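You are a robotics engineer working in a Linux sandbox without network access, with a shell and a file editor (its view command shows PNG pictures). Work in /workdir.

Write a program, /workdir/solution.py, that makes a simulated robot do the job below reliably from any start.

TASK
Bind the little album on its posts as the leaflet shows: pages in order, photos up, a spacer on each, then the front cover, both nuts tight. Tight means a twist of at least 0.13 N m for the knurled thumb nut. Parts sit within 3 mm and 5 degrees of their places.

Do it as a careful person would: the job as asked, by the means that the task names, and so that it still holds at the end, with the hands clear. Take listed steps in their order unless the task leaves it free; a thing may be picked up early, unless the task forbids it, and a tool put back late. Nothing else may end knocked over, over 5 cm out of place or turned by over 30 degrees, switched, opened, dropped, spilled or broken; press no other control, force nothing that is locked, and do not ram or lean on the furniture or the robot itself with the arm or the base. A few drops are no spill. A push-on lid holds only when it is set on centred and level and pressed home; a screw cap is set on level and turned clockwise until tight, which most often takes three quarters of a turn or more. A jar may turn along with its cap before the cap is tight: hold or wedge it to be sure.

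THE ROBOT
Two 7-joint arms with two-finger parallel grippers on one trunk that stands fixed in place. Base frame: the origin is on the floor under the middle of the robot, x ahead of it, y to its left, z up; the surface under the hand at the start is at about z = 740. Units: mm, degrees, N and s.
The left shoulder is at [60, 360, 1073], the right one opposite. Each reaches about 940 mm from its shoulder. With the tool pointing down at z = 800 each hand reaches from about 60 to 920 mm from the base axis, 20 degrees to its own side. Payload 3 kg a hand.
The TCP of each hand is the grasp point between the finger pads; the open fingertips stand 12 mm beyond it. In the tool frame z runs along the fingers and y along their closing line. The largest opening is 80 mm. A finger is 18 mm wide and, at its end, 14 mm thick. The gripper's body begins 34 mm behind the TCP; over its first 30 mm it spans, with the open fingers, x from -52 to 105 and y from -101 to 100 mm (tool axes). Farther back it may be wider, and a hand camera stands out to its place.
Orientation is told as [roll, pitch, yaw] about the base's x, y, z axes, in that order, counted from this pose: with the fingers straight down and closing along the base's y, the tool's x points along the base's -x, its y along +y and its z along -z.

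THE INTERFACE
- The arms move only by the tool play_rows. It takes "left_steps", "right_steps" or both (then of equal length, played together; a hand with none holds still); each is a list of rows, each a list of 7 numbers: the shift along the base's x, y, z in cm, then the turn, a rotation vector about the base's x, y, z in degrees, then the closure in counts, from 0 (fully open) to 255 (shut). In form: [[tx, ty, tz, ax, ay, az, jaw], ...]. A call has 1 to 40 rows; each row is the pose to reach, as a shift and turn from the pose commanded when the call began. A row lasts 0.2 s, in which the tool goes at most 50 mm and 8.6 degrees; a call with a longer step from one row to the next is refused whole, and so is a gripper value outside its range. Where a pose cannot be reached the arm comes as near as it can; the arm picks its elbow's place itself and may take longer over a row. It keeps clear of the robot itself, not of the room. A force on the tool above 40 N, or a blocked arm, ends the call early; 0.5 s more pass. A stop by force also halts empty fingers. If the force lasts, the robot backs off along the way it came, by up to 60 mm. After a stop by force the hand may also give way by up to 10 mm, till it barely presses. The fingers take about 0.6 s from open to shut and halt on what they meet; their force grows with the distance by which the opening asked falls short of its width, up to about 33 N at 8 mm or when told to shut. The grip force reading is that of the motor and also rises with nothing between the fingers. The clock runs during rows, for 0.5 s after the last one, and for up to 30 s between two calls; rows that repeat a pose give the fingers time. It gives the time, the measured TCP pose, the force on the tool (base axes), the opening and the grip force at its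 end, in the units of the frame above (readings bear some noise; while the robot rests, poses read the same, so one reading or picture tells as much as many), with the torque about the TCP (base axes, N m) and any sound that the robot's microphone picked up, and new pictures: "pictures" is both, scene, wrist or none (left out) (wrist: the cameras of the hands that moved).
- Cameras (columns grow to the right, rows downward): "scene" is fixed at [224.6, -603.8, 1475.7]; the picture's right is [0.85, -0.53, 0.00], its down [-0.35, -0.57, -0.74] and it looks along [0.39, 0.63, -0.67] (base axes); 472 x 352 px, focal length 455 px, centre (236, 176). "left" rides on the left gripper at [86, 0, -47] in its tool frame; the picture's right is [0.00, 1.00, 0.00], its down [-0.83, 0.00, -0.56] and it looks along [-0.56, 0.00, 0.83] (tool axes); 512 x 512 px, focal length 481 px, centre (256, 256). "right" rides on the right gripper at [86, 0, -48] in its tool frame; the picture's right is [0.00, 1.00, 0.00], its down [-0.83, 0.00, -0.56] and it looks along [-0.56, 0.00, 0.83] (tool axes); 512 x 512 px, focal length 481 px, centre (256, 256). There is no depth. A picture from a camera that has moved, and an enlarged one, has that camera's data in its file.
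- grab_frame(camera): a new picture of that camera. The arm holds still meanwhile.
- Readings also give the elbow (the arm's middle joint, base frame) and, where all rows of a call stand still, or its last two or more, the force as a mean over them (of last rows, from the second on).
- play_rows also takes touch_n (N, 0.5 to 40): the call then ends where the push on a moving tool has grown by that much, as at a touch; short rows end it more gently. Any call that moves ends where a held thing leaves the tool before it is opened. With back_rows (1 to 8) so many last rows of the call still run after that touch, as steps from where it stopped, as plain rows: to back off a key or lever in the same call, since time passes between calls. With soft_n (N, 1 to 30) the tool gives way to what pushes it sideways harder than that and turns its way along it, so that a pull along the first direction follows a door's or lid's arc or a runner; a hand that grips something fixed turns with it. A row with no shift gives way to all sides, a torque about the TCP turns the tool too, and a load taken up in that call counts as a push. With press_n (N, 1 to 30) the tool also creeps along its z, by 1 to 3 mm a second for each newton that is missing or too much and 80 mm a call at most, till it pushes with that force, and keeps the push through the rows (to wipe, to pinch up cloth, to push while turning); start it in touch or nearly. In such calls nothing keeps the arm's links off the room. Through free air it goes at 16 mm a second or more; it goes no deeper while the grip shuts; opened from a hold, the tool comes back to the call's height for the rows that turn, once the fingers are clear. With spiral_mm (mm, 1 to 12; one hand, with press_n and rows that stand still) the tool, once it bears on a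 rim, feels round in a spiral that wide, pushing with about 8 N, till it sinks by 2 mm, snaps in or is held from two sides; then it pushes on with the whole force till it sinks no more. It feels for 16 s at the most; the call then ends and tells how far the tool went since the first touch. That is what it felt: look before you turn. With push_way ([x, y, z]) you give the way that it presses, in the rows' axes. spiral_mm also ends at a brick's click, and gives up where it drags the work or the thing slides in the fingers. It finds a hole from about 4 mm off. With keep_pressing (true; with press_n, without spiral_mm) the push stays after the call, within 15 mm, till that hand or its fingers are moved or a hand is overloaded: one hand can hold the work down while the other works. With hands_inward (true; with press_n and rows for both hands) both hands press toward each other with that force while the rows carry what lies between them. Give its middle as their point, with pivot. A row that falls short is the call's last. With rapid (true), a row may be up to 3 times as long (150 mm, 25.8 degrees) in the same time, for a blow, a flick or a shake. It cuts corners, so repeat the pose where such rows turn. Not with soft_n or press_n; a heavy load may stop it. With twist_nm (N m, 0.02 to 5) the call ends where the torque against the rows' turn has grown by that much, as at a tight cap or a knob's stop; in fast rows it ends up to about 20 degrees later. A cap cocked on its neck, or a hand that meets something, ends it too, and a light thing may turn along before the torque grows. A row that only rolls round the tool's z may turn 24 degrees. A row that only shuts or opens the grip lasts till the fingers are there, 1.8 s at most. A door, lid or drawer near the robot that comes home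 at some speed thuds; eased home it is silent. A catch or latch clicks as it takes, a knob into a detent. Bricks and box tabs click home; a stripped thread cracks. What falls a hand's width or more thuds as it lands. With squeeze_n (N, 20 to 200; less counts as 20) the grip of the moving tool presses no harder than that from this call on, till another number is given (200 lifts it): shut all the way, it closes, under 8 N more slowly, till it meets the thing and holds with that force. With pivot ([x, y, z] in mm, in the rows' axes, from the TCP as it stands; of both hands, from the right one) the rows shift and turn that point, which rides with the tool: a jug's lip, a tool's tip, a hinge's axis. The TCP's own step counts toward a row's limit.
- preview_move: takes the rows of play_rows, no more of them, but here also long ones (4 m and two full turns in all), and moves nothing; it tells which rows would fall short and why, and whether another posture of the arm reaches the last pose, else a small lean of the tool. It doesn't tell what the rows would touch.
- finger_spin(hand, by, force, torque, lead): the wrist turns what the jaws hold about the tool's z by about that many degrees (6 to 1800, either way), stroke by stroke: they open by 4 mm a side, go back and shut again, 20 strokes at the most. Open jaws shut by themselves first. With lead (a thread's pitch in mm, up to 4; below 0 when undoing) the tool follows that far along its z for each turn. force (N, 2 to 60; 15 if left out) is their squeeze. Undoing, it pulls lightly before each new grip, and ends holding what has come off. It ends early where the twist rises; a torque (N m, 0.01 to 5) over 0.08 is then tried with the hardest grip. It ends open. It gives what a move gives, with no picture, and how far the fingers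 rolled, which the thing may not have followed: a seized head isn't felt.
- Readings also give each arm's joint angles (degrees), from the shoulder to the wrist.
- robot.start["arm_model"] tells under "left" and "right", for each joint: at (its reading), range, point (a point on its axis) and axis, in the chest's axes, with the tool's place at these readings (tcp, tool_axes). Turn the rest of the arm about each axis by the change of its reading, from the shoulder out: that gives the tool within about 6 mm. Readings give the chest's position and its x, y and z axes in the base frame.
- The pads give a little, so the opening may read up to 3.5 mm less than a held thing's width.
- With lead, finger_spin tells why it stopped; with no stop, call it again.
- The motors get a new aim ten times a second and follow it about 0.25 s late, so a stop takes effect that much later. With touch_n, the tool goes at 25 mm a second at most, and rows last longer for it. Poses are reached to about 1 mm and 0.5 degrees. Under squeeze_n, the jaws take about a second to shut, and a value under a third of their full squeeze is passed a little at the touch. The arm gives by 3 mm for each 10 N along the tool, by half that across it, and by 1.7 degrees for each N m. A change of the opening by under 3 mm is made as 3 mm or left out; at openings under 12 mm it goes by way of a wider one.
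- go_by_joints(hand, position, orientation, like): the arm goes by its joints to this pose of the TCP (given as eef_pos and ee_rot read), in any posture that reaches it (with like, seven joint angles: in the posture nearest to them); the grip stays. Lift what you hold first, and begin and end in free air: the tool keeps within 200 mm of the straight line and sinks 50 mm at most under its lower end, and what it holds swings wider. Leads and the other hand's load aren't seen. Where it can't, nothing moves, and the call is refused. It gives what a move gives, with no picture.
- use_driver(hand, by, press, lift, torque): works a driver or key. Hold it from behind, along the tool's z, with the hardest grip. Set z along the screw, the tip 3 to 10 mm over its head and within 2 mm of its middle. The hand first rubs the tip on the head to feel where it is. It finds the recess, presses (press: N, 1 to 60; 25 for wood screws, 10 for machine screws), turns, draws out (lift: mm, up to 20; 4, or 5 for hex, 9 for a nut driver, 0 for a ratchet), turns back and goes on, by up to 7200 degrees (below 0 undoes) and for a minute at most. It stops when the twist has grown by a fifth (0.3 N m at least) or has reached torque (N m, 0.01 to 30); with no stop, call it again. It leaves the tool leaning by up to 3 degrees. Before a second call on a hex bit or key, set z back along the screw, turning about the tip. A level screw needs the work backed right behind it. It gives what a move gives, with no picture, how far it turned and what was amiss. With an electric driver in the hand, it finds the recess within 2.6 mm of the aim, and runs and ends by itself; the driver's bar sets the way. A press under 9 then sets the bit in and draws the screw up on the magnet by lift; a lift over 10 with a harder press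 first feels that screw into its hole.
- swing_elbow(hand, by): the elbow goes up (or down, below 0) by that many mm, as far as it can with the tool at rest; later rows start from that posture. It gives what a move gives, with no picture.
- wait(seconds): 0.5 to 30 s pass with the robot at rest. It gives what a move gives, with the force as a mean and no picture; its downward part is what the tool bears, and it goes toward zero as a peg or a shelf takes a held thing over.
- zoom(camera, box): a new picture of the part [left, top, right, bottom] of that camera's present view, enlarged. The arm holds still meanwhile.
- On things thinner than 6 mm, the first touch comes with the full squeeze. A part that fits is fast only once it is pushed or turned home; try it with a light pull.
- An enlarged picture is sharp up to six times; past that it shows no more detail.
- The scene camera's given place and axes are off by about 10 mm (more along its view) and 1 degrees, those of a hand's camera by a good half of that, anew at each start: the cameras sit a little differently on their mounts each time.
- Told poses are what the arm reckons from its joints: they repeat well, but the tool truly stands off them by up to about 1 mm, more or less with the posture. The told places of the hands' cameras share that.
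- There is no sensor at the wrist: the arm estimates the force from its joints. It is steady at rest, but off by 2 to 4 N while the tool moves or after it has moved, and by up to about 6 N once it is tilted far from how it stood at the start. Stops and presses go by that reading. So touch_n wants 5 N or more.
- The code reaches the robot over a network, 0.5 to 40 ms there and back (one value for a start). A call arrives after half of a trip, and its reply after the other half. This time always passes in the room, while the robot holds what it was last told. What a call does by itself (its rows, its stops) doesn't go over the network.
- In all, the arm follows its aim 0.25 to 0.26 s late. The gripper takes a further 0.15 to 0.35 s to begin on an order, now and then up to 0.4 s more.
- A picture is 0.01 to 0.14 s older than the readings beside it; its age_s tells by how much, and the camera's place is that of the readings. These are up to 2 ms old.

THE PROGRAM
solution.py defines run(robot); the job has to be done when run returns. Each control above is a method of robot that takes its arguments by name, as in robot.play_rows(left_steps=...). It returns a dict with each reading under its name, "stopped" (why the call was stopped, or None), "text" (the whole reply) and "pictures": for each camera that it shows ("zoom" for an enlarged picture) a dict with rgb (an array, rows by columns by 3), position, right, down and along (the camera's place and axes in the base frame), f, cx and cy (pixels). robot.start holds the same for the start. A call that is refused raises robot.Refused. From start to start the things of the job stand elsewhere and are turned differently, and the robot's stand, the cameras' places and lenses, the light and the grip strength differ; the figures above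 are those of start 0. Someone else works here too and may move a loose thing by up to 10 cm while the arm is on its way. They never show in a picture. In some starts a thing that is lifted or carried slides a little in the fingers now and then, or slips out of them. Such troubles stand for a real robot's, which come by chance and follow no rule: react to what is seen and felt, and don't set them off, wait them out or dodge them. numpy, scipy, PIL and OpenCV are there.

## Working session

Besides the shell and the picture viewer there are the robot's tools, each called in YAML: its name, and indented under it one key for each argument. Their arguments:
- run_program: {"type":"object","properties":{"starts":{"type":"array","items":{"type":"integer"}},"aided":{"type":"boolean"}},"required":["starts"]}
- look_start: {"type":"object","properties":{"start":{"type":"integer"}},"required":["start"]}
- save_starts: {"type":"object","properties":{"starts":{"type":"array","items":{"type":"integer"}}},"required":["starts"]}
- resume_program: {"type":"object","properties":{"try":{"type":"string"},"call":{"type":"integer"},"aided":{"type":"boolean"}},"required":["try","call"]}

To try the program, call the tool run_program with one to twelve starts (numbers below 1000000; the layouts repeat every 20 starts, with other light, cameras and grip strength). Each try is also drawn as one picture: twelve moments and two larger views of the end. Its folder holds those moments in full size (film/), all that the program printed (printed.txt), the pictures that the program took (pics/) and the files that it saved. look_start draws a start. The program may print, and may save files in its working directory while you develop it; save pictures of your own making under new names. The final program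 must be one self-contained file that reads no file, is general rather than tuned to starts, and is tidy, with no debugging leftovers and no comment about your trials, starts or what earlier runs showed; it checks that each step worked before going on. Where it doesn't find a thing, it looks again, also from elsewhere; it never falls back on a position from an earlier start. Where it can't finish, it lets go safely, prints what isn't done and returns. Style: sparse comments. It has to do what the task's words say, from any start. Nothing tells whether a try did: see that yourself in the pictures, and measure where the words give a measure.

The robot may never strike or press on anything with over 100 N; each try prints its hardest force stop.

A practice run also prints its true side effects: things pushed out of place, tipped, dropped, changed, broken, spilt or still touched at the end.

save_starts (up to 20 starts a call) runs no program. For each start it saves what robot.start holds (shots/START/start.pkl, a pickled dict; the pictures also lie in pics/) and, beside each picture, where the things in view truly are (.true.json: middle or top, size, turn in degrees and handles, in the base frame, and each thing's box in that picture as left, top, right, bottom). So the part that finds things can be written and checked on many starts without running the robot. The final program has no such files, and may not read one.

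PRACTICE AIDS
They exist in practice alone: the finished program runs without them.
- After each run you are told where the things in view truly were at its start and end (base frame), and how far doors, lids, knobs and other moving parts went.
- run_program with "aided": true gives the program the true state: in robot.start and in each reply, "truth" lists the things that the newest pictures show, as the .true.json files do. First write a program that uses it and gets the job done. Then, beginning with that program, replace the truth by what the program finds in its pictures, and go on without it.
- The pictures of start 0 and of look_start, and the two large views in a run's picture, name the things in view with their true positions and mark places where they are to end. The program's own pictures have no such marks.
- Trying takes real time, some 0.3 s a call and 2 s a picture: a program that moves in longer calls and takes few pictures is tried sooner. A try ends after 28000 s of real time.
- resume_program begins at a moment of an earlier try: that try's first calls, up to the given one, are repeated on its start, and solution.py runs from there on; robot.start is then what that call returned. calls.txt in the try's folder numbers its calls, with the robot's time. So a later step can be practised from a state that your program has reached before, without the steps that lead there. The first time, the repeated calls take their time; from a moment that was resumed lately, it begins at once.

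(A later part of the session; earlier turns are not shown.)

```bash
cd /workdir; cat dev/p3_job.py
```

```text
BOARD_Z, REST_HIGH, JIG_HIGH = 754.0, 10.0, 12.0
PITCH, TIGHT = 0.8, 0.13
EASY = 6.0
COUNTS = {**dict.fromkeys(PAGES + ('cover', 'back'), 1), 'spacer': 5, 'nut': 2}
NAMES = {'cover': 'front cover', 'back': 'back cover', 'spacer': 'spacer', 'nut': 'nut'}


class Trouble(Exception):
    pass


class Part:
    def __init__(self, kind, T):
        self.kind, self.T, self.sure = kind, T, False

    def grasp(self, G):
        """The tool's pose for a grip. Where the part slopes across its width, the hand stays upright."""
        return upright(self.T, self.kind) @ G


def upright(T, kind):
    """A part's pose, rolled level about its length and lowered to its lower edge."""
    slope = np.arctan2(T[2, 1], T[2, 2])
    return moved(T @ pose(R=turn([1, 0, 0], -np.degrees(slope))), -abs(np.sin(slope)) * width_of(kind) / 2 * UP)


def name_of(kind):
    return NAMES.get(kind.split()[0], kind.split()[0] + ' page')


def level(T, z=None):
    return pose([T[0, 3], T[1, 3], T[2, 3] if z is None else z], turn(UP, heading(T)))


def slab(T, x, y, z, step=4.0):
    """Points all over a rectangle of a frame."""
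    gx, gy = (np.linspace(a, b, int((b - a) / step) + 2) for a, b in (x, y))
    return apply(T, np.stack(np.meshgrid(gx, gy, [z]), -1).reshape(-1, 3))


def shape_of(part):
    a, b = length_of(part.kind) / 2, width_of(part.kind) / 2
    top = thickness_of(part.kind)
    photos = [slab(part.T, (-70, 70), (-26, 7), top + PHOTO)] if part.kind in PAGES else []
    return np.concatenate([slab(part.T, (-a, a), (-b, b), z) for z in (0, top)] + photos)


def sunk(part, points, floor):
    """How far a sighted pose lies inside the floor or the things under it."""
    Q = apply(inv(part.T), points)
    under = np.all(np.abs(Q[:, :2]) < [length_of(part.kind) / 2 - 2, width_of(part.kind) / 2 - 2], 1) & (Q[:, 2] < 4)
    return max(Q[under, 2].max(initial=0), floor - shape_of(part)[:, 2].min())


def room_under(tool, narrow, wide, points, floor):
    """How far the hand could sink before it meets points or floor, the jaws anywhere between two widths."""
    Q = apply(inv(tool), points)
    a, b = narrow / 2, wide / 2
    boxes = [(-52, 105, -101, 101, -34)]
    for half, y0, y1, z in ((9, a, b + 14, TIPS), (13, a + 2, b + 32, -8)):
        boxes += [(-half, half, y0, y1, z), (-half, half, -y1, -y0, z)]
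    room = np.inf
    for x0, x1, y0, y1, z in boxes:
        under = (Q[:, 0] > x0 - 2) & (Q[:, 0] < x1 + 2) & (Q[:, 1] > y0 - 2) & (Q[:, 1] < y1 + 2)
        corners = apply(tool, [(x, y, z) for x in (x0, x1) for y in (y0, y1)])
        room = min(room, Q[under, 2].min(initial=np.inf) - z, corners[:, 2].min() - floor)
    return room


def lowered(tool, points, floor, most):
    """A pose of the shut hand, let down toward points or floor by `most` at the most, and how far that is."""
    depth = 0.0
    for _ in range(5):
        room = room_under(moved(tool, -depth * UP), 0, 0, points, floor) - 1
        if abs(room) < 0.3 or room > 0 and depth == most:
            return moved(tool, -depth * UP), depth
        depth = min(most, depth + room * -tool[2, 2])
    return tool, -np.inf


def grip_pose(kind, along, spin, lean, cant, under):
    """The tool in a part's frame. It leans about its closing line and cants about the part's length."""
    R = turn([1, 0, 0], cant) @ turn(UP, spin) @ turn([0, 1, 0], lean) @ DOWN
    t = thickness_of(kind)
    return pose(np.array([along, 0, t / 2]) - (TIPS - under - t / 2) * R[:, 2], R)


@functools.cache
def grips_for(kind):
    """All ways to hold a part, the plainest first, as (cost, tool in the part's frame, whether it is deep)."""
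    if kind == 'nut':
        options = [(along, spin, lean, 0, under, 0.4 * (-under - 2) + abs(along)) for along in (0, 4, -4)
                   for spin in range(0, 360, 15) for lean in (0, 8, -8, 16, -16, 26, -26, 35) for under in (-2, -4, -6)]
    else:
        depths = {8: 0, 6: 1, 4: 2.5, 2: 4, 0.5: 6, -0.6: 8}
        alongs = (0, 17, -17, 54, -54, 66, -66) if kind == 'spacer' else (0, 15, -15, 30, -30, 45, -45, 58, -58)
        # a shallow grip that leans holds by the fingers' lower corners
        options = [(along, spin, lean, cant, under - 9 * np.tan(np.radians(abs(lean))) * (under < 1), depths[under])
                   for along in alongs for spin in (0, 180) for lean in (0, 6, -6, 12, -12, 18, -18, 26, -26, 35)
                   for cant in (0, 2.5, -2.5, 5, -5) for under in depths
                   if under - width_of(kind) / 2 * np.sin(np.radians(abs(cant))) > -0.7]
    grips = []
    for along, spin, lean, cant, under, cost in options:
        G = grip_pose(kind, along, 0, lean, cant, under)
        in_view = LENGTH / 2 - along * G[0, 0]
        cost += 0.03 * abs(along) + 0.12 * abs(lean) + 0.5 * abs(cant) + 0.08 * max(0, 55 - in_view)
        grips.append((cost, pose(R=turn(UP, spin)) @ G, kind == 'nut' or under > 1))
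    return sorted(grips, key=lambda grip: grip[0])


class Job:
    def __init__(self, robot):
        self.robot = robot
        self.arms = [Arm(robot, hand) for hand in ('right', 'left')]
        self.parts, self.rests = [], []
        self.album, self.height = None, thickness_of('back')
        self.active, self.target, self.held = None, None, None
        self.stack, self.twists, self.futile, self.doubt = ['back'], {}, [], False
        self.chance = np.random.default_rng(0)

    # Moving

    @staticmethod
    def move(arm, *targets, **options):
        stop = arm.go(*targets, **options)
        if stop:
            raise Trouble(f'the {arm.hand} arm stopped: {stop[:110]}')

    def travel(self, arm, T, **options):
        """Goes to a pose over the top of everything on the board, with the other arm out of the way."""
        if self.active is not arm:
            for other in self.arms:
                if other is not arm:
                    self.park(other)
            self.active = arm
        self.cross(arm, T, **options)

    @staticmethod
    def cross(arm, T, **options):
        high = arm.floor + 95
        way = [moved(X, (high - X[2, 3]) * UP) for X in (arm.aim, T) if X[2, 3] < high]
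        stop = arm.go(*way, T, **options)
        if stop and stop != SHORT:
            raise Trouble(f'the {arm.hand} arm stopped: {stop[:110]}')

    def park(self, arm):
        T = pose([430, 470 * arm.side, 1060], attitude(0))
        if np.abs(arm.aim - T).max() > 0.1:
            self.cross(arm, T)
        if abs(arm.joints[0]) > 40 and np.abs(arm.aim - T).max() < 0.1:
            arm.unwind()

    def freshen(self, arm):
        """The hand's told place is less true once the arm has wound far from the posture it was calibrated in."""
        if abs(arm.joints[0]) > 60:
            self.park(arm)

    def home_in(self, arm, target, holes, close):
        """Comes down to a pose, and again with a corrected aim while the holes (tool frame) are off."""
        aim = target
        for tries in range(12):
            self.move(arm, moved(aim, 6 * UP), speed=10, hold=0)
            self.move(arm, aim, speed=3)
            miss = np.linalg.norm((apply(arm.tool, holes) - apply(target, holes))[:, :2], axis=1).max()
            log('    try', (apply(arm.tool, holes) - apply(target, holes)).ravel(), (aim - target)[:3, 3])
            if miss < close + 0.03 * tries:
                break
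            aim = aim @ twist(0.5 * untwist(inv(arm.tool) @ target))
        log('  home', tries, miss, arm.joints)

    # Looking

    def overview(self, arm, x, y):
        self.travel(arm, pose([x, y, 1130], attitude(0, (0, 12))))
        view = arm.look()
        dump('over', view)
        if arm.grey is None:
            arm.grey = view.grey
        return view

    def sightings(self, view, kinds, centre, half, floor):
        found = []
        for kind in kinds:
            z = floor + (0 if kind == 'nut' else REST_HIGH)
            for score, T in spot_parts(view, kind, centre, half, z, COUNTS[kind] + 1, 2.0 if kind == 'nut' else 3.0):
                if kind == 'nut':
                    T, fit = fit_part([view], kind, T, (6, 6, 1, 0.1, 0.1, 0.1), (5, 3, 1.5, 1.0))
                else:
                    T, fit = fit_part([view], kind, T, (8, 8, 8, 3, 3, 8), (7, 4, 2.5, 1.6, 1.0))
                if score > 0.55 and fit > 0.6 and not (kind == 'nut' and self.behind_post(view, T)):
                    found.append((score + fit, Part(kind, T)))
        return found

    def behind_post(self, view, T):
        """Whether a spot is seen in line with the tip of a post."""
        if self.album is None:
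            return False
        tips = self.post_tips(self.album)
        return np.linalg.norm(view.hit(view.px(apply(T, [0, 0, NUT_H / 2])), tips[0, 2] - 4) - tips, axis=1).min() < 16

    def note(self, sightings, known):
        """Adds the best sightings to the known loose parts. A part that was not seen is still reckoned where it was."""
        fresh = [part for _, part in sorted(sightings, key=lambda s: (s[1].kind == 'nut', -s[0]))]
        old, self.parts = [part for part in self.parts if part not in known], list(known)
        for part in fresh + old:
            others = self.parts + [Part('back', self.album)] if self.album is not None else self.parts
            taken = False
            for other in others:
                x, y, _ = np.abs(apply(inv(other.T), part.T[:3, 3]))
                if part.kind == 'nut' or other.kind == 'back':
                    taken |= x < length_of(other.kind) / 2 + 5 and y < width_of(other.kind) / 2 + 5 and (
                        part in fresh or other.kind == 'nut')
                elif other.kind == part.kind:
                    taken |= x < 60 and y < width_of(other.kind) / 2 + 5 and abs(other.T[:3, 0] @ part.T[:3, 0]) > 0.97
            have = sum(other.kind.split()[0] == part.kind.split()[0] for other in self.parts)
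            if not taken and have + self.stack.count(part.kind.split()[0]) < COUNTS[part.kind.split()[0]]:
                self.parts.append(part)

    def survey(self, shift=(0, 0), known=()):
        """Looks over the whole board for the parts that are still loose."""
        right, left = self.arms
        kinds = [kind for kind in COUNTS if self.stack.count(kind) < COUNTS[kind]] + ['back'] * (self.album is None)
        spots = [(left, 520, 200), (right, 520, -360), (right, 520, -80)]
        if self.album is not None:
            x, y = self.album[:2, 3] + [-130, 0]
            spots = [(left, x, y + 270), (left if y > -50 else right, x, y), (right, x, y - 270)]
        found = []
        for arm, x, y in spots:
            view = self.overview(arm, x + shift[0], y + shift[1])
            found += self.sightings(view, kinds, view.hit(view.c + [0, -30], arm.floor), 270, arm.floor)
        backs = [s for s in found if s[1].kind == 'back']
        if backs:
            self.album = level(max(backs, key=lambda s: s[0])[1].T, BOARD_Z + JIG_HIGH)
        self.note([s for s in found if s[1].kind != 'back'], known)
        log('parts', [(p.kind, *p.T[:3, 3].round().astype(int).tolist()) for p in self.parts])

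    def read_leaflet(self, arm):
        x, y = self.album[:2, 3]
        for back, aside in ((60, 0), (90, -50), (90, 50), (20, 0)):
            self.travel(arm, arm.within_reach(pose([x - back, y + aside, 1120], attitude(0, (0, -20)))))
            view = arm.look()
            dump('leaflet', view, album=self.album)
            order = page_order(view, self.album[:3, 3] + [210, 0, 0])
            if order:
                return order
        raise Trouble('the leaflet could not be read')

    def calibrate(self, arm):
        """Finds how the camera sits on the hand, and the board's height, by looking at the parts from several sides."""
        pages = [part for part in self.parts if width_of(part.kind) > 30]
        page = min(pages, key=lambda part: np.linalg.norm(part.T[:2, 3] - [620, 250 * arm.side]))
        x, y = page.T[:2, 3]
        own = -90 * arm.side
        views = []
        for yaw, back, high, pitch in ((0, -55, 170, 25), (0, -5, 140, 0), (-0.7 * own, 10, 135, 0), (own, 15, 135, 0)):
            self.travel(arm, pose([x, y, arm.floor + high] + attitude(yaw)[:, 0] * back, attitude(yaw, (0, pitch))), hold=2)
            views.append(arm.look())
        seen = []
        for view in views:
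            for part in self.parts:
                if part.kind != 'nut' and view.shows(view.px(apply(part.T, outline(part.kind)[0]))).mean() > 0.45:
                    T, fit = fit_part([view], part.kind, part.T, (12, 12, 8, 1.5, 1.5, 3), COARSE, (35, 35, 15, 0, 0, 4))
                    if fit > 0.75:
                        seen.append((part, part_edges(view, part.kind, T, 0.7)))
        parts = list({part: 0 for part, _ in seen})

        def place(part, x):
            i = 6 + 4 * parts.index(part)
            return pose(part.T[:3, 3] + x[i:i + 3], turn(UP, heading(part.T) + x[i + 3]))

        def residuals(x):
            for view in views:
                view.set_fix(twist(x[:6]))
            return np.concatenate([e.misfit(place(part, x)) for part, e in seen]), np.concatenate([e.w for _, e in seen])

        sigma = np.r_[8, 8, 8, 1, 1, 1, [20, 20, 20, 5] * len(parts)]
        x0 = solve(residuals, np.zeros(len(sigma)), sigma, 30, 4)
        x = x0 + solve(lambda v: residuals(x0 + v), -x0, sigma, 1.2)
        arm.fix = twist(x[:6])
        arm.floor = np.median([place(part, x)[2, 3] for part in parts]) - REST_HIGH
        log('calib', arm.hand, x[:6], np.median(np.abs(residuals(x)[0])), len(seen), arm.floor)
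        self.feel_board(arm, page)

    def feel_board(self, arm, page):
        """Feels the board with the fingertips beside a page, and corrects the camera's height by that."""
        arm.jaw = arm.counts(80)
        if not self.locate(arm, page):
            return
        flip = 180 * (arm.side * page.T[1, 0] > 0)
        T = level(page.T, arm.floor) @ grip_pose(page.kind, 0, flip, 0, 0, 0)
        if not arm.reaches(T) or room_under(T, 80, 80, self.obstacles(arm, page), arm.floor - 8) < 6:
            return
        felt = []
        for _ in range(4):
            self.move(arm, moved(T, 18 * UP), moved(T, 5 * UP), speed=10)
            if arm.go(moved(T, -7 * UP), speed=1, touch_n=6):
                felt.append(arm.tool[2, 3] - TIPS - 0.4 - arm.floor)
            if len(felt) > 1 and abs(felt[-1] - felt[-2]) < 0.6:
                error = np.mean(felt[-2:])
                arm.fix = pose(-error * MOUNT[arm.hand][2, :3]) @ arm.fix
                arm.floor += error
                break
        log('  felt', np.array(felt), arm.floor)
        self.move(arm, moved(T, 30 * UP), speed=10)

    def find_posts(self, arm):
        """Measures the album by its bare posts, with the hand turned as it is when it brings a part."""
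        def stand(yaw, eye):
            R = attitude(yaw)
            return arm.within_reach(pose(eye - R @ (MOUNT[arm.hand] @ arm.fix)[:3, 3], R))

        def look(T):
            self.travel(arm, T, hold=2)
            view = arm.look()
< truncated lines 317-888 >
...   T = place @ pose(12 * UP, turn([0, 1, 0], lean) @ DOWN) @ pose(-8.5 * UP)
            lift = max(0, 0.5 - room_under(T, size, size + 12, points, arm.floor))
            options.append((self.strain(arm, T) + lift + 0.5 * (1 - T[:3, 1] @ grip[:3, 1]), moved(T, lift * UP)))
        cost, end = min(options, key=lambda option: option[0], default=(np.inf, None))
        log('stand up', arm.hand, grip[:3, 3], grip[:3, 2], size, lean, cost, end if end is None else end[:3, 3])
        if cost == np.inf:
            raise Trouble('there is no room to stand the nut up')
        self.freshen(arm)
        arm.jaw = arm.counts(size + 12)
        self.travel(arm, moved(grip, 40 * UP))
        view = arm.look()
        dump('lying', view, T=nut.T)
        T, fit = fit_part([view], 'nut', nut.T, (3, 3, 3, 5, 5, 0.1), COARSE[1:])
        log('  lying', untwist(inv(nut.T) @ T), fit)
        if fit < 0.4:
            raise Trouble('the nut is not where it was')
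        arm.go(moved(grip, (apply(T, NUT_H / 2 * UP) - centre) * [1, 1, 0]), speed=6, touch_n=8)
        arm.set_jaw(0, 5)
        if arm.width < NUT_H - 4:
            raise Trouble('the nut is not in the fingers')
        self.held = inv(arm.tool) @ T
        self.carry(arm, nut, moved(end, 10 * UP))
        arm.go(end, speed=4, touch_n=6)
        nut.T = pose(apply(end, 8.5 * UP) * [1, 1, 0] + arm.floor * UP)
        self.let_go(arm, 'nut')
        return True

    def choose(self, parts, post):
        """The best (part, arm, grip, place) to go on with. With a place, the part is first to be laid there."""
        cost, best = 25, (min(parts, key=lambda part: part.T[0, 3]), None, None, None)
        for part in parts:
            option = self.plan(part, post, cost, direct=part.kind in COUNTS)
            if option[1]:
                cost, best = option[0], (part, *option[1:], None)
        for part in parts:
            option = self.relay(part, cost) if cost > EASY and part.kind in COUNTS and post is None else (cost, None)
            if option[1]:
                cost, best = option[0], (part, *option[1:])
        log(best[0].kind, best[1] and best[1].hand, 'relay %s' % best[3][:2, 3] if best[3] is not None else '', cost, *(() if best[2] is None else (best[2][:3, 3], best[2][:3, 2])), 't', self.active.reply['t'])
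        return best

    def fetch(self, kind, post):
        """Picks a part of this kind so that it can go to the album. One that was lost or disturbed goes first."""
        for _ in range(8):
            parts = [part for part in self.parts if part.kind.split()[0] == kind]
            if not parts:
                raise Trouble(f'no {name_of(kind)} is in sight')
            part, arm, G, place = self.choose([self.target] if self.target in parts else parts, post)
            self.target = part
            on_side = kind == 'nut' and tilt(part.T) > 45
            if arm and not on_side:
                if not self.approach(arm, part, G, width_of(kind) + 12):
                    continue
                self.pick(arm, part)
                if part.kind != kind:
                    if apply(inv(self.held), TIPS * UP)[2] < -2 and abs(self.held[2, 1]) < 0.1:
                        self.turn_over(arm, part)
                    self.put_back(self.active, part)
                elif place is None:
                    return arm, part
                else:
                    self.set_down(arm, part, place)
                continue
            arm, G = self.straddle(part) if self.on_rests(part) else (None, None)
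            if arm:
                log(kind, arm.hand, 'draw in', G[:3, 3], G[:3, 2], G[:3, 1])
                if self.approach(arm, part, G, 80):
                    self.draw_in(arm, part)
                continue
            if not (on_side and self.stand_up(part)):
                self.shove(part)
            if not self.search(part, post):
                raise Trouble(f'the {name_of(kind)} is not where it was moved to')
        raise Trouble(f'the {name_of(kind)} could not be picked up')

    # Recovering

    def put_back(self, arm, part):
        """Lays a held part in the nearest free place, or else where it was taken from."""
        here, size, points = arm.tool @ self.held, width_of(part.kind), self.obstacles(arm, part)
        if np.linalg.norm((here - self.album)[:2, 3]) < 110:
            self.move(arm, moved(arm.aim, max(0, self.album[2, 3] + POST_TOP + 14 - here[2, 3]) * UP), speed=8)

        def cost(T):
            cramped = max(0, -room_under(T @ inv(self.held), size, size + 10, points, arm.floor))
            return np.linalg.norm((T - here)[:3, 3]) + 150 * (1 - T[:3, 0] @ here[:3, 0]) + 30 * cramped

        places = [T for T in self.places(arm, part) if arm.reaches(T @ inv(self.held))]
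        self.set_down(arm, part, min(places, key=cost, default=level(part.T)), look=False)

    def free_hand(self):
        """Leaves the working hand empty, open and above everything. Says whether a part was laid down."""
        arm, part, laid = self.active, self.target, False
        if self.held is not None:
            arm.set_jaw(0, 3)
        if self.held is not None and arm.width > 2.5:
            with contextlib.suppress(Trouble):
                self.put_back(arm, part)
                laid = True
        if self.held is not None:
            part.T = level(arm.tool @ self.held, arm.floor)
            self.held = None
        if part is not None and arm.width < width_of(part.kind) + 8:
            arm.set_jaw(width_of(part.kind) + 10)
        arm.go(arm.within_reach(moved(arm.aim, max(0, arm.floor + 110 - arm.aim[2, 3]) * UP)), speed=15)
        return laid

    def look_round(self, arm, spot, yaws):
        """Pictures of a spot on the board, from different sides."""
        arm.jaw = arm.counts(80)
        views = []
        for R in map(attitude, yaws):
            T = arm.within_reach(pose([spot[0], spot[1], arm.floor + 230] + 60 * R[:, 0], R))
            if R[0, 0] < 0 or arm.reaches(T):
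                self.travel(arm, T, hold=2)
                views.append(arm.look())
                dump('round', views[-1], spot=spot)
        return views

    @staticmethod
    def guesses(views, kind, around, floor, thorough):
        """Rough poses of a part that may lie anyhow near a place, as (score, face, pose)."""
        faces = (kind, UNDERSIDE[kind]) if kind in UNDERSIDE else (kind,)
        flips = [pose(R=turn(UP, a)) for a in (0, 180)[:len(faces)]]
        found = [T for view in views for T in quads(view, kind) if kind != 'nut' and -15 < T[2, 3] - floor < 90]
        for face in faces if thorough else ():
            seeds = [T for _, T in spot_parts(views[0], face, around[:3, 3], 150, floor + 5, 4, 3.0, 0.12)]
            if kind == 'nut':
                hunts = [(seed, (30, 30, 32, 0, 0, 0), 4000) for seed in seeds + [around]]
            else:
                hunts = [(seed @ flip, (35, 35, 32, 65, 35, 12), 8000)
                         for seed in seeds for flip in flips[:1 + (face == kind)]]
                hunts.append((around, (45, 45, 32, 65, 45, 180), 20000))
            for seed, spread, count in hunts:
                for score, T in hunt(views, face, level(seed, floor + 30), spread, count, 3):
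                    if kind == 'nut':
                        lying = [turn(UP, a) @ turn([0, 1, 0], 90) for a in range(0, 180, 20)]
                        yield from ((score, kind, T @ pose(NUT_H / 2 * (UP - R[:, 2]), R)) for R in [np.eye(3)] + lying)
                    elif score > 0.35:
                        found.append(T)
        for i, T in enumerate(found if kind != 'nut' else ()):
            if all(np.abs(untwist(inv(other) @ T)).max() > 6 for other in found[:i]):
                for face, flip in itertools.product(faces, flips):
                    score, X = hunt(views, face, T @ flip, (6, 6, 10, 10, 6, 4), 200, 1)[0]
                    yield score, face, X

    def search(self, part, post, shift=(0, 0)):
        """Looks for a part in any pose around where it was last known. Says whether it was found."""
        around, kind = moved(part.T, [*shift, 0]), part.kind.split()[0]
        arm = min(self.arms, key=lambda arm: np.linalg.norm(arm.shoulder[:2] - around[:2, 3]) - 40 * (arm is self.active))
        known = [other.T[:3, 3] for other in self.parts if other is not part and other.kind == kind]
        known += [tip for x, tip in zip((-HOLE_X, HOLE_X), self.post_tips(self.album)) if kind == 'nut' and x != post]

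        def fresh(T):
            x, y, z = apply(inv(self.album), T[:3, 3])
            buried = abs(x) < 60 and abs(y) < 26 and z < self.height - 3.5
            return not buried and y < 160 and all(np.linalg.norm(T[:3, 3] - p) > 14 for p in known)

        best, views = (0.0, None, None), []
        for effort, yaws in enumerate(((0, -60, 60), (), (120, -120))[:2 + (shift == (0, 0))]):
            views += self.look_round(arm, around[:3, 3], yaws)
            for score, face, T in sorted(self.guesses(views, kind, around, arm.floor, effort), key=lambda guess: -guess[0]):
                facing = [view for view in views if kind == 'nut' or unit(view.eye - T[:3, 3]) @ T[:3, 2] > 0.25]
                if len(facing) > 1 and score > 0.4 and score + 1 > best[0] and fresh(T):
                    T, fit = fit_part(facing, face, T, (8, 8, 8, 8, 8, 8), COARSE[kind == 'nut':])
                    if fit > 0.45 and score + fit > best[0] and fresh(T):
                        best = (score + fit, face, T)
            if best[0] > (0 if effort else 1.4):
                part.kind, part.T = best[1:]
                if kind == 'nut' and tilt(part.T) < 15:
                    part.T = pose(apply(part.T, NUT_H / 2 * UP) - NUT_H / 2 * UP)
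                log('  found', part.kind, part.T[:3, 3], heading(part.T), tilt(part.T), best[0])
                break
        truth(self)  # DEV
        return best[1] is not None

    def on_posts(self, part, post):
        """Whether a part's holes are round the posts."""
        xs = (post,) if part.kind == 'nut' else (-HOLE_X, HOLE_X)
        holes = apply(inv(self.album) @ part.T, [(0 if part.kind == 'nut' else x, hole_y(part.kind), 0) for x in xs])
        off = np.abs(holes[np.argsort(holes[:, 0])] - [(x, hole_y('back'), 0) for x in xs])
        facing = part.kind in ('spacer', 'nut') or part.T[:3, 0] @ self.album[:3, 0] > 0
        return facing and off[:, :2].max() < 3 and off[:, 2].max() < POST_TOP - 1.5

    def recover(self, kind, post, attempt):
        """Finds out where things are after a mishap. Gives the part if it has come to sit on the posts."""
        laid, part = self.free_hand(), self.target
        if self.doubt:
            self.doubt = False
            self.find_posts(self.active)
        if laid:
            return None
        found = part is not None and self.search(part, post)
        if found and part.kind == kind and self.on_posts(part, post):
            return part
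        if not found or attempt % 3 == 0:
            self.survey([(0, 0), (60, 70), (-60, -70)][attempt % 3], [part] * found)
        for shift in ((-90, 0), (0, 150), (0, -150), (90, 0)) if part in self.parts and not found else ():
            if self.search(part, post, shift):
                break
        return None

    def bring(self, kind, post):
        arm, part = self.fetch(kind, post)
        if kind == 'nut':
            self.set_nut(arm, part, post)
        else:
            self.thread(arm, part)
        return part

    def add(self, kind, post=None):
        """Puts the next part on the posts, and tries again after a mishap."""
        for attempt in range(10):
            try:
                part = attempt and self.recover(kind, post, attempt) or self.bring(kind, post)
                if kind == 'nut':
                    self.tighten(part, post)
                else:
                    self.settle(part)
                break
            except Trouble as trouble:
                print(f'Trying again: {trouble}.')
                log('TROUBLE', trouble)
                postmortem(self)
        else:
            raise Trouble(f'the {name_of(kind)} could not be put on')
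        self.parts.remove(part)
        self.stack.append(kind)
        self.height += thickness_of(kind) * (kind != 'nut')
        self.target, self.futile = None, []
        return part

    def retighten(self, nut, post):
        for _ in range(3):
            try:
                return self.tighten(nut, post)
            except Trouble as trouble:
                print(f'Trying again: {trouble}.')
                self.free_hand()
        raise Trouble('the first nut could not be checked once the second was tight')

    def look_over(self, cover):
        """Lifts the hand well clear, and checks that the album is still in its place."""
        for back in (190, 130):
            view = self.overview(self.active, cover.T[0, 3] - back, cover.T[1, 3])
            T, fit = fit_part([view], 'cover', cover.T, (8, 8, 1, 1, 1, 4))
            log('over', untwist(inv(cover.T) @ T), fit)
            if fit > 0.4 and np.abs(untwist(inv(cover.T) @ T)).max() < 5:
                return
        raise Trouble('the bound album is not seen in its place')

    def bind(self):
        for shift in ((0, 0), (80, 70), (-80, -70)):
            self.survey(shift)
            if self.album is not None and len(self.parts) > 8:
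                break
        else:
            raise Trouble('the album or its parts are not in sight')
        near, far = sorted(self.arms, key=lambda arm: np.linalg.norm(arm.shoulder - self.album[:3, 3]))
        pages = self.read_leaflet(self.arms[0])
        self.pages = pages  # DEV
        for arm in self.arms:
            self.calibrate(arm)
        self.survey()
        self.rests = [Part(part.kind, level(part.T, near.floor + REST_HIGH)) for part in self.parts if part.kind != 'nut']
        for arm in (near, far):
            self.find_posts(arm)
        for page in pages:
            self.add(page)
            self.add('spacer')
        cover = self.add('cover')
        first = self.add('nut', -HOLE_X)
        self.add('nut', HOLE_X)
        self.retighten(first, -HOLE_X)
        self.look_over(cover)


def run(robot):
    job = Job(robot)
    try:
        job.bind()
        print('The album is bound; the nuts hold against', ' and '.join(f'{t:.2f}' for t in job.twists.values()), 'N m.')
        if min(job.twists.values()) < TIGHT:
            print(f'Not sure: a nut was turned till the hardest grip slipped, but its twist read under {TIGHT} N m.')
    except Exception as trouble:
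        log(__import__('traceback').format_exc())
        missing = [name_of(kind) for kind in COUNTS for _ in range(COUNTS[kind] - job.stack.count(kind))]
        print(f'Not done: {trouble}. Still to go on: {", ".join(missing) or "nothing"}.')
        log('FAIL', trouble)
        if job.active:
            job.free_hand()
            with contextlib.suppress(Trouble):
                job.park(job.active)
```

```bash
cd /workdir; sed -n 308,600p dev/p3_job.py
```

```text
    def find_posts(self, arm):
        """Measures the album by its bare posts, with the hand turned as it is when it brings a part."""
        def stand(yaw, eye):
            R = attitude(yaw)
            return arm.within_reach(pose(eye - R @ (MOUNT[arm.hand] @ arm.fix)[:3, 3], R))

        def look(T):
            self.travel(arm, T, hold=2)
            view = arm.look()
            dump('posts', view)
            return view

        def fit_posts(views, T, reaches):
            posts = [x for x in (-HOLE_X, HOLE_X) if x not in self.twists]
            return refine(lambda X, reach: [post_edges(v, X, posts, self.height, reach) for v in views], T,
                          (5, 5, 0.01, 0.01, 0.01, 2 if len(posts) > 1 else 0.01), reaches, 15 * len(posts))

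        self.freshen(arm)
        T = level(self.album, arm.floor + JIG_HIGH)
        if all(other.album is None for other in self.arms):
            view = look(stand(0, T[:3, 3] + [-95, 0, 175]))
            T = fit_part([view], 'back', T, (12, 12, 0.1, 0.01, 0.01, 3), COARSE, (30, 30, 0, 0, 0, 5))[0]
            T = max((fit_posts([view], T @ pose(R=turn(UP, a)), (3, 1.6, 1.0)) for a in (0, 180)), key=lambda f: f[1])[0]
        end = arm.side * np.sign(T[1, 0])
        for away in (88, 100, 76):
            stands = [stand(heading(T) + 90 + 90 * end, apply(T, [end * away, y, POST_TOP + 97])) for y in (22, -18)]
            if tilt(stands[0]) > 24:
                return
            found, fit = fit_posts([look(X) for X in stands], T, (5, 3, 1.6, 1.0, 0.7))
            log('album', arm.hand, found[:3, 3], heading(found), fit, tilt(stands[0]))
            if fit > 0.4:
                self.album = arm.album = found
                return
        raise Trouble('the posts are not in sight')

    def locate(self, arm, part, reaches=COARSE):
        """Looks at a part from where the arm is, and says whether it lies about where it was."""
        view = arm.look()
        dump('loc_' + part.kind, view, T=part.T)
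        if part.kind == 'nut':
            T, fit = fit_part([view], 'nut', level(part.T), (8, 8, 0.1, 0.1, 0.1, 0.1), reaches, (35, 35, 0, 0, 0, 0))
        else:
            T, fit = fit_part([view], part.kind, part.T, (8, 8, 5, 3, 3, 8), reaches, (35, 35, 8, 0, 0, 25))
        log('  loc', part.kind, T[:3, 3], heading(T), tilt(T), fit)
        if fit > 0.55:
            part.T = level(T) if tilt(T) < 2.5 else T
            for rest in self.rests:
                if rest.kind == part.kind and not rest.sure and np.linalg.norm(rest.T[:3, 3] - T[:3, 3]) < 8:
                    rest.T, rest.sure = level(T), True
        return fit > 0.55

    def in_hand(self, arm, part):
        """The pose of the held part in the tool's frame."""
        kind, name = part.kind, name_of(part.kind)
        if not arm.holds(kind):
            raise Trouble(f'the {name} is not in the fingers')
        view = arm.look()
        dump('held_' + kind, view, H=self.held)
        T, fit = fit_held(view, kind, self.held)
        slide = untwist(inv(view.tool @ self.held) @ T)
        log('  held', slide, fit, arm.width)
        if fit > 0.35:
            self.held = inv(view.tool) @ T
            if np.abs(slide)[[0, 4]].max() > 10:
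                raise Trouble(f'the {name} slid in the fingers')
        elif kind != 'nut':
            raise Trouble(f'the {name} is not seen well in the fingers')
        return self.held

    # Planning

    def obstacles(self, arm, skip=None):
        """Points on the album, the loose parts, their rests and the space where the leaflet stands."""
        A = level(self.album, arm.floor + JIG_HIGH)
        points = [slab(A, (-74, 74), (-29, 29), self.height)] + [slab(A, x, (-38, 38), 4) for x in ((-83, -52), (52, 83))]
        points += [slab(A, (x - 3, x + 3), (17, 23), POST_TOP) for x in (-HOLE_X, HOLE_X)]
        points += [shape_of(part) for part in self.parts if part is not skip]
        if self.stack[-1] in PAGES:
            points.append(slab(A, (-70, 70), (-26, 7), self.height + PHOTO))
        for rest in self.rests:
            y = 13 if rest.kind == 'spacer' else 21
            points += [slab(level(rest.T, arm.floor), (x - 4, x + 4), (-y, y), REST_HIGH) for x in (-35, 35)]
        points += [slab(pose(A[:3, 3] + [165, 0, 0], turn([0, 1, 0], -63)), (-10, 280), (-270, 270), 0, 12)]
        return np.concatenate(points)

    def seats(self, arm, kind, post=None):
        """The poses in which a part may end on the stack."""
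        if kind == 'nut':
            return [arm.album @ pose([post, hole_y('back'), POST_TOP - 5], turn(UP, a)) for a in range(0, 360, 30)]
        return [arm.album @ pose([0, hole_y('back') - hole_y(kind), self.height], turn(UP, a))
                for a in ((0, 180) if kind == 'spacer' else (0,))]

    @staticmethod
    def strain(arm, T):
        """How awkward a tool pose is; infinite out of reach."""
        if not arm.reaches(T):
            return np.inf
        stretch, roll = arm.posture(T)
        return 0.004 * max(0, -T[1, 3] * arm.side) + 0.004 * abs(roll - 45) + 0.01 * max(0, stretch - 680)

    def repeats(self, T):
        """How often a grip or push at this pose has been tried in vain on the present part."""
        return sum(np.linalg.norm((X - T)[:3, 3]) < 12 and np.trace(X[:3, :3].T @ T[:3, :3]) > 2.85 for X in self.futile)

    def best_seat(self, arm, seats, G, start):
        """The cost of the best seat and its number. The camera is to be on the arm's own side."""
        costs = []
        for T in seats:
            X = T @ G
            turned = 1 - arm.side * X[1, 0]
            if len(seats) > 2 or turned < 1:
                costs.append(self.strain(arm, X) + turned + 0.6 * (1 - X[:3, 0] @ start[:3, 0]))
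            else:
                costs.append(np.inf)
        return min(costs), int(np.argmin(costs))

    def plan(self, part, post=None, bound=np.inf, direct=True, arms=None, skip=None):
        """The best (cost, arm, grip) that takes a part, and if direct also brings it to the album."""
        best = (bound, None, None)
        size, slope = width_of(part.kind), abs(part.T[2, 1])
        for arm in arms or self.arms:
            if slope > (0.26 if size > 30 else 0.47) or direct and (arm.album is None or slope > 0.06):
                continue
            points = self.obstacles(arm, skip or part)
            points = points[np.linalg.norm(points - part.T[:3, 3], axis=1) < 230]
            frame = moved(part.grasp(np.eye(4)), sunk(part, points, arm.floor) * UP)
            seats = self.seats(arm, part.kind, post) if direct else None
            for cost, G, deep in grips_for(part.kind):
                if cost >= best[0]:
                    break
                T = frame @ G
                cost += self.strain(arm, T) + 5 * self.repeats(T) if deep or not direct else np.inf
                if cost < best[0] and direct:
                    cost += self.best_seat(arm, seats, G, T)[0]
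                if cost < best[0] and room_under(T, size + 4, size + 12, points, arm.floor) > 0.3:
                    best = (cost, arm, G)
        return best

    def places(self, arm, part):
        """The poses in which a part can lie on a free pair of rests, or a nut on the bare board."""
        if part.kind == 'nut':
            taken = cKDTree(self.obstacles(arm, part)[:, :2])
            spots = level(self.album, arm.floor)[:3, 3] + [(x, y, 0) for x in (-110, -80) for y in range(-120, 121, 40)]
            return [pose(p, turn(UP, yaw)) for p in spots if taken.query(p[:2])[0] > 24 for yaw in range(0, 360, 30)]
        others = [shape_of(other) for other in self.parts if other is not part]
        rests = [rest for rest in self.rests if rest.sure and width_of(rest.kind) >= width_of(part.kind) and
                 all(np.any(np.abs(apply(inv(rest.T), P))[:, :2] > [80, width_of(part.kind) / 2 + 22], axis=1).all()
                     for P in others)]
        high = REST_HIGH + PHOTO * (part.kind in map(UNDERSIDE.get, PAGES))
        return [level(rest.T, arm.floor + high) @ pose(R=turn(UP, flip)) for rest in rests for flip in (0, 180)]

    def on_rests(self, part):
        offsets = [np.abs(apply(inv(rest.T), part.T[:3, 3])) for rest in self.rests]
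        return tilt(part.T) < 5 and any(np.all(offset < [30, 30, 4]) for offset in offsets)

    def relay(self, part, bound):
        """The best (cost, arm, grip, place) that brings a part to free rests, from where it can go to the album."""
        best = (bound, None, None, None)
        size = width_of(part.kind)
        for arm in self.arms:
            taking, _, G = self.plan(part, bound=best[0] - 3, direct=False, arms=[arm])
            points = self.obstacles(arm, part)
            for T in self.places(arm, part) if G is not None else ():
                cost = 3 + taking + self.strain(arm, T @ G) + 0.004 * np.linalg.norm(T[:3, 3] - part.T[:3, 3])
                cost += 0.3 * (1 - T[:3, 0] @ part.T[:3, 0])
                if cost < best[0] and room_under(T @ G, size + 4, size + 10, points, arm.floor) > 0.3:
                    onward, other, _ = self.plan(Part(part.kind, T), bound=best[0] - cost, skip=part)
                    if other:
                        best = (cost + onward, arm, G, T)
        return best

    def straddle(self, part):
        """An arm and a pose, in the part's frame, from which the farther finger can draw the end of a far part in."""
        size = width_of(part.kind)
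        arm = min(self.arms, key=lambda arm: np.linalg.norm(arm.shoulder - part.T[:3, 3]))
        points = self.obstacles(arm, part)
        for skew in (0, 10, -10, 15, -15, 20, -20):
            span = size / np.cos(np.radians(skew)) + 18 * abs(np.tan(np.radians(skew)))
            for _, G, _ in grips_for(part.kind):
                if abs(G[2, 1]) < 0.05 and (abs(G[0, 3]) > 40 or part.kind == 'nut'):
                    T = part.grasp(pose(G[:3, 3], turn(UP, skew) @ G[:3, :3]))
                    way = T[:3, 1] * np.sign(T[:3, 1] @ (arm.shoulder - T[:3, 3]))
                    T = moved(T, (38 - span / 2) * way)
                    if arm.reaches(T) and room_under(T, size + 4, 80, points, arm.floor) > 0.5:
                        return arm, inv(part.grasp(np.eye(4))) @ T
        return None, None

    def pushes(self, arm, part):
        """Ways for the shut fingers to push a part by an edge, as (how much freer it would lie, poses, the push)."""
        a, b = length_of(part.kind) / 2, width_of(part.kind) / 2
        points = self.obstacles(arm, part)
        points = points[np.linalg.norm(points - part.T[:3, 3], axis=1) < 260]
        T = moved(part.T, sunk(part, points, arm.floor) * UP)
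        shape, flat = slab(T, (-a, a), (-b, b), 0), level(T)
        rests = np.array([rest.T[:2, 3] for rest in self.rests])

        def lie(P):
            """How hemmed in the part would be at points P, and which obstacles it would be up against."""
            apart, i = cKDTree(P[:, :2]).query(points[:, :2], distance_upper_bound=40)
            middle = P[:, :2].mean(0)
            far = min(np.linalg.norm(middle - other.shoulder[:2]) for other in self.arms) - 680
            out = np.abs(middle - np.clip(middle, rests.min(0), rests.max(0))).sum()
            crowd = np.maximum(0, 1 - apart / 40).sum() + 15 * out + 3 * max(0, far)
            return crowd, (apart < 3) & (points[:, 2] > P[np.minimum(i, len(P) - 1), 2] + 1.5)

        before, touched = lie(shape)
        spots = [(k * a, s * b, 0, -s) for s in (-1, 1) for k in (0, 0.45, -0.45, 0.85, -0.85)]
        for x, y, dx, dy in spots + [(a, 0, -1, 0), (-a, 0, 1, 0)]:
            way, edge = flat[:3, :2] @ [dx, dy], apply(T, [x, y, 0]) + thickness_of(part.kind) * T[2, 2] * UP
            lever = x * abs(dy) / (a * a / 3)
            share = (1 + lever * apply(inv(flat), shape)[:, :1]) / (1 + lever * x)
            push = pose(edge, turn(UP, np.degrees(np.arctan2(way[1], way[0]))))
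            gains, tried = [], self.repeats(push)
            for s in range(0, 106, 5):
                crowd, met = lie(shape + s * share * way)
                gains.append((before - crowd) * 0.3 ** tried - 40 * tried - 0.3 * s)
                if (met & ~touched).sum() > 3 and s > 5:
                    break
            for yaw, lean, aside in itertools.product(range(0, 360, 90), (0, 15, 30), {0, dx, -dx}):
                R = turn(UP, heading(flat) + yaw) @ turn([0, 1, 0], lean) @ DOWN
                R = arm.within_reach(pose(edge + TIPS * UP, R))[:3, :3]
                tips = np.array([(u, v, TIPS) for u in (-9, 9) for v in (-14, 14)]) @ R.T
                low = tips[tips[:, 2] < tips[:, 2].min() + 2]
                middle = low.mean(0)
                shift = aside * (((low - middle) @ flat[:3, 1]).max() + b - 7) * flat[:3, 1]
                X = pose(edge + shift - middle - (((tips - middle) @ way).max() + 7) * way, R)
                path, least = [], 1.5
                for i in range(len(gains) + 1):
                    step, depth = lowered(moved(X, 5 * i * way), points, arm.floor, 20 - 0.45 * tilt(X))
                    if depth < least or not arm.reaches(step, -3) or not path and room_under(step, 0, 0, shape, 0) < 0:
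                        break
                    path, least = path + [step], max(least, depth - 1)
                    if i >= 3:
                        yield gains[i - 1] - 2 * tilt(X) - 30 * abs(aside), path, push

    # Handling

    def approach(self, arm, part, G, opening):
        """Brings the open fingers down around a part. Stays above it, and says so, if it lies otherwise than planned."""
        name, planned = name_of(part.kind), part.T
        self.freshen(arm)
        arm.jaw = arm.counts(opening)
        self.travel(arm, arm.within_reach(moved(part.grasp(G), 100 * UP + 6 * part.grasp(G)[:3, 0])))
        for height in (20, 0):
            if not self.locate(arm, part):
                raise Trouble(f'the {name} is not where it was')
            T = part.grasp(G)
            if not arm.reaches(T, -3) or np.abs(untwist(inv(planned) @ part.T)).max() > 4:
                return False
            if height:
                self.move(arm, moved(T, height * UP))
        T = moved(T, np.clip(0.3 - room_under(T, opening, opening, self.obstacles(arm, part), arm.floor), 0, 3) * UP)
        if arm.go(T, speed=6, touch_n=8) and arm.tool[2, 3] > T[2, 3] + 2.5:
            self.futile.append(T)
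            raise Trouble(f'the fingers met something beside the {name}')
        return True

    def draw_in(self, arm, part):
        way = arm.aim[:3, 1] * [1, 1, 0] * np.sign(arm.aim[:3, 1] @ (arm.shoulder - arm.aim[:3, 3]))
        arm.go(moved(arm.aim, 14 * way), speed=3, touch_n=10)
        arm.set_jaw(width_of(part.kind) + 6)
        arm.set_jaw(80)
        self.move(arm, moved(arm.aim, 15 * UP), arm.within_reach(moved(arm.aim, 100 * UP)), speed=20)
        if not self.locate(arm, part):
            raise Trouble(f'the {name_of(part.kind)} is not where it was drawn to')

    def shove(self, part):
        """Pushes a part that can't be gripped where it lies to a freer place."""
        options = [(gain + (abs(gain) + 100) * self.chance.uniform(0, 0.3), arm, path, push)
                   for arm in self.arms for gain, path, push in self.pushes(arm, part)]
        if not options:
            raise Trouble(f'the {name_of(part.kind)} is out of reach')
        _, arm, path, push = max(options, key=lambda option: option[0])
        self.futile.append(push)
        log('shove', part.kind, arm.hand, _, len(options), path[0][:3, 3], path[-1][:3, 3], tilt(path[0]))
        arm.jaw = arm.counts(0)
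        self.travel(arm, moved(path[0], 70 * UP))
        if not arm.go(path[0], speed=6, touch_n=8) or arm.tool[2, 3] < path[0][2, 3] + 2.5:
            arm.go(*path, speed=3, touch_n=10)
        log('  shoved', arm.tool[:3, 3], str(arm.reply['stopped'])[:80])
        self.move(arm, moved(arm.aim, 3 * unit((path[0] - path[-1])[:3, 3]) + 3 * UP), moved(arm.aim, 70 * UP), speed=15)
        part.T = moved(part.T, 0.7 * (arm.aim - path[0])[:3, 3] * [1, 1, 0])

    def pick(self, arm, part):
        """Shuts the fingers on a part and lifts it."""
        arm.set_jaw(0, 5)
        if not arm.holds(part.kind):
            self.futile.append(arm.aim)
            raise Trouble(f'the {name_of(part.kind)} is not in the fingers')
        self.held = inv(arm.tool) @ part.T
        self.in_hand(arm, part)
        self.move(arm, moved(arm.aim, 12 * UP), speed=6, hold=0)
```

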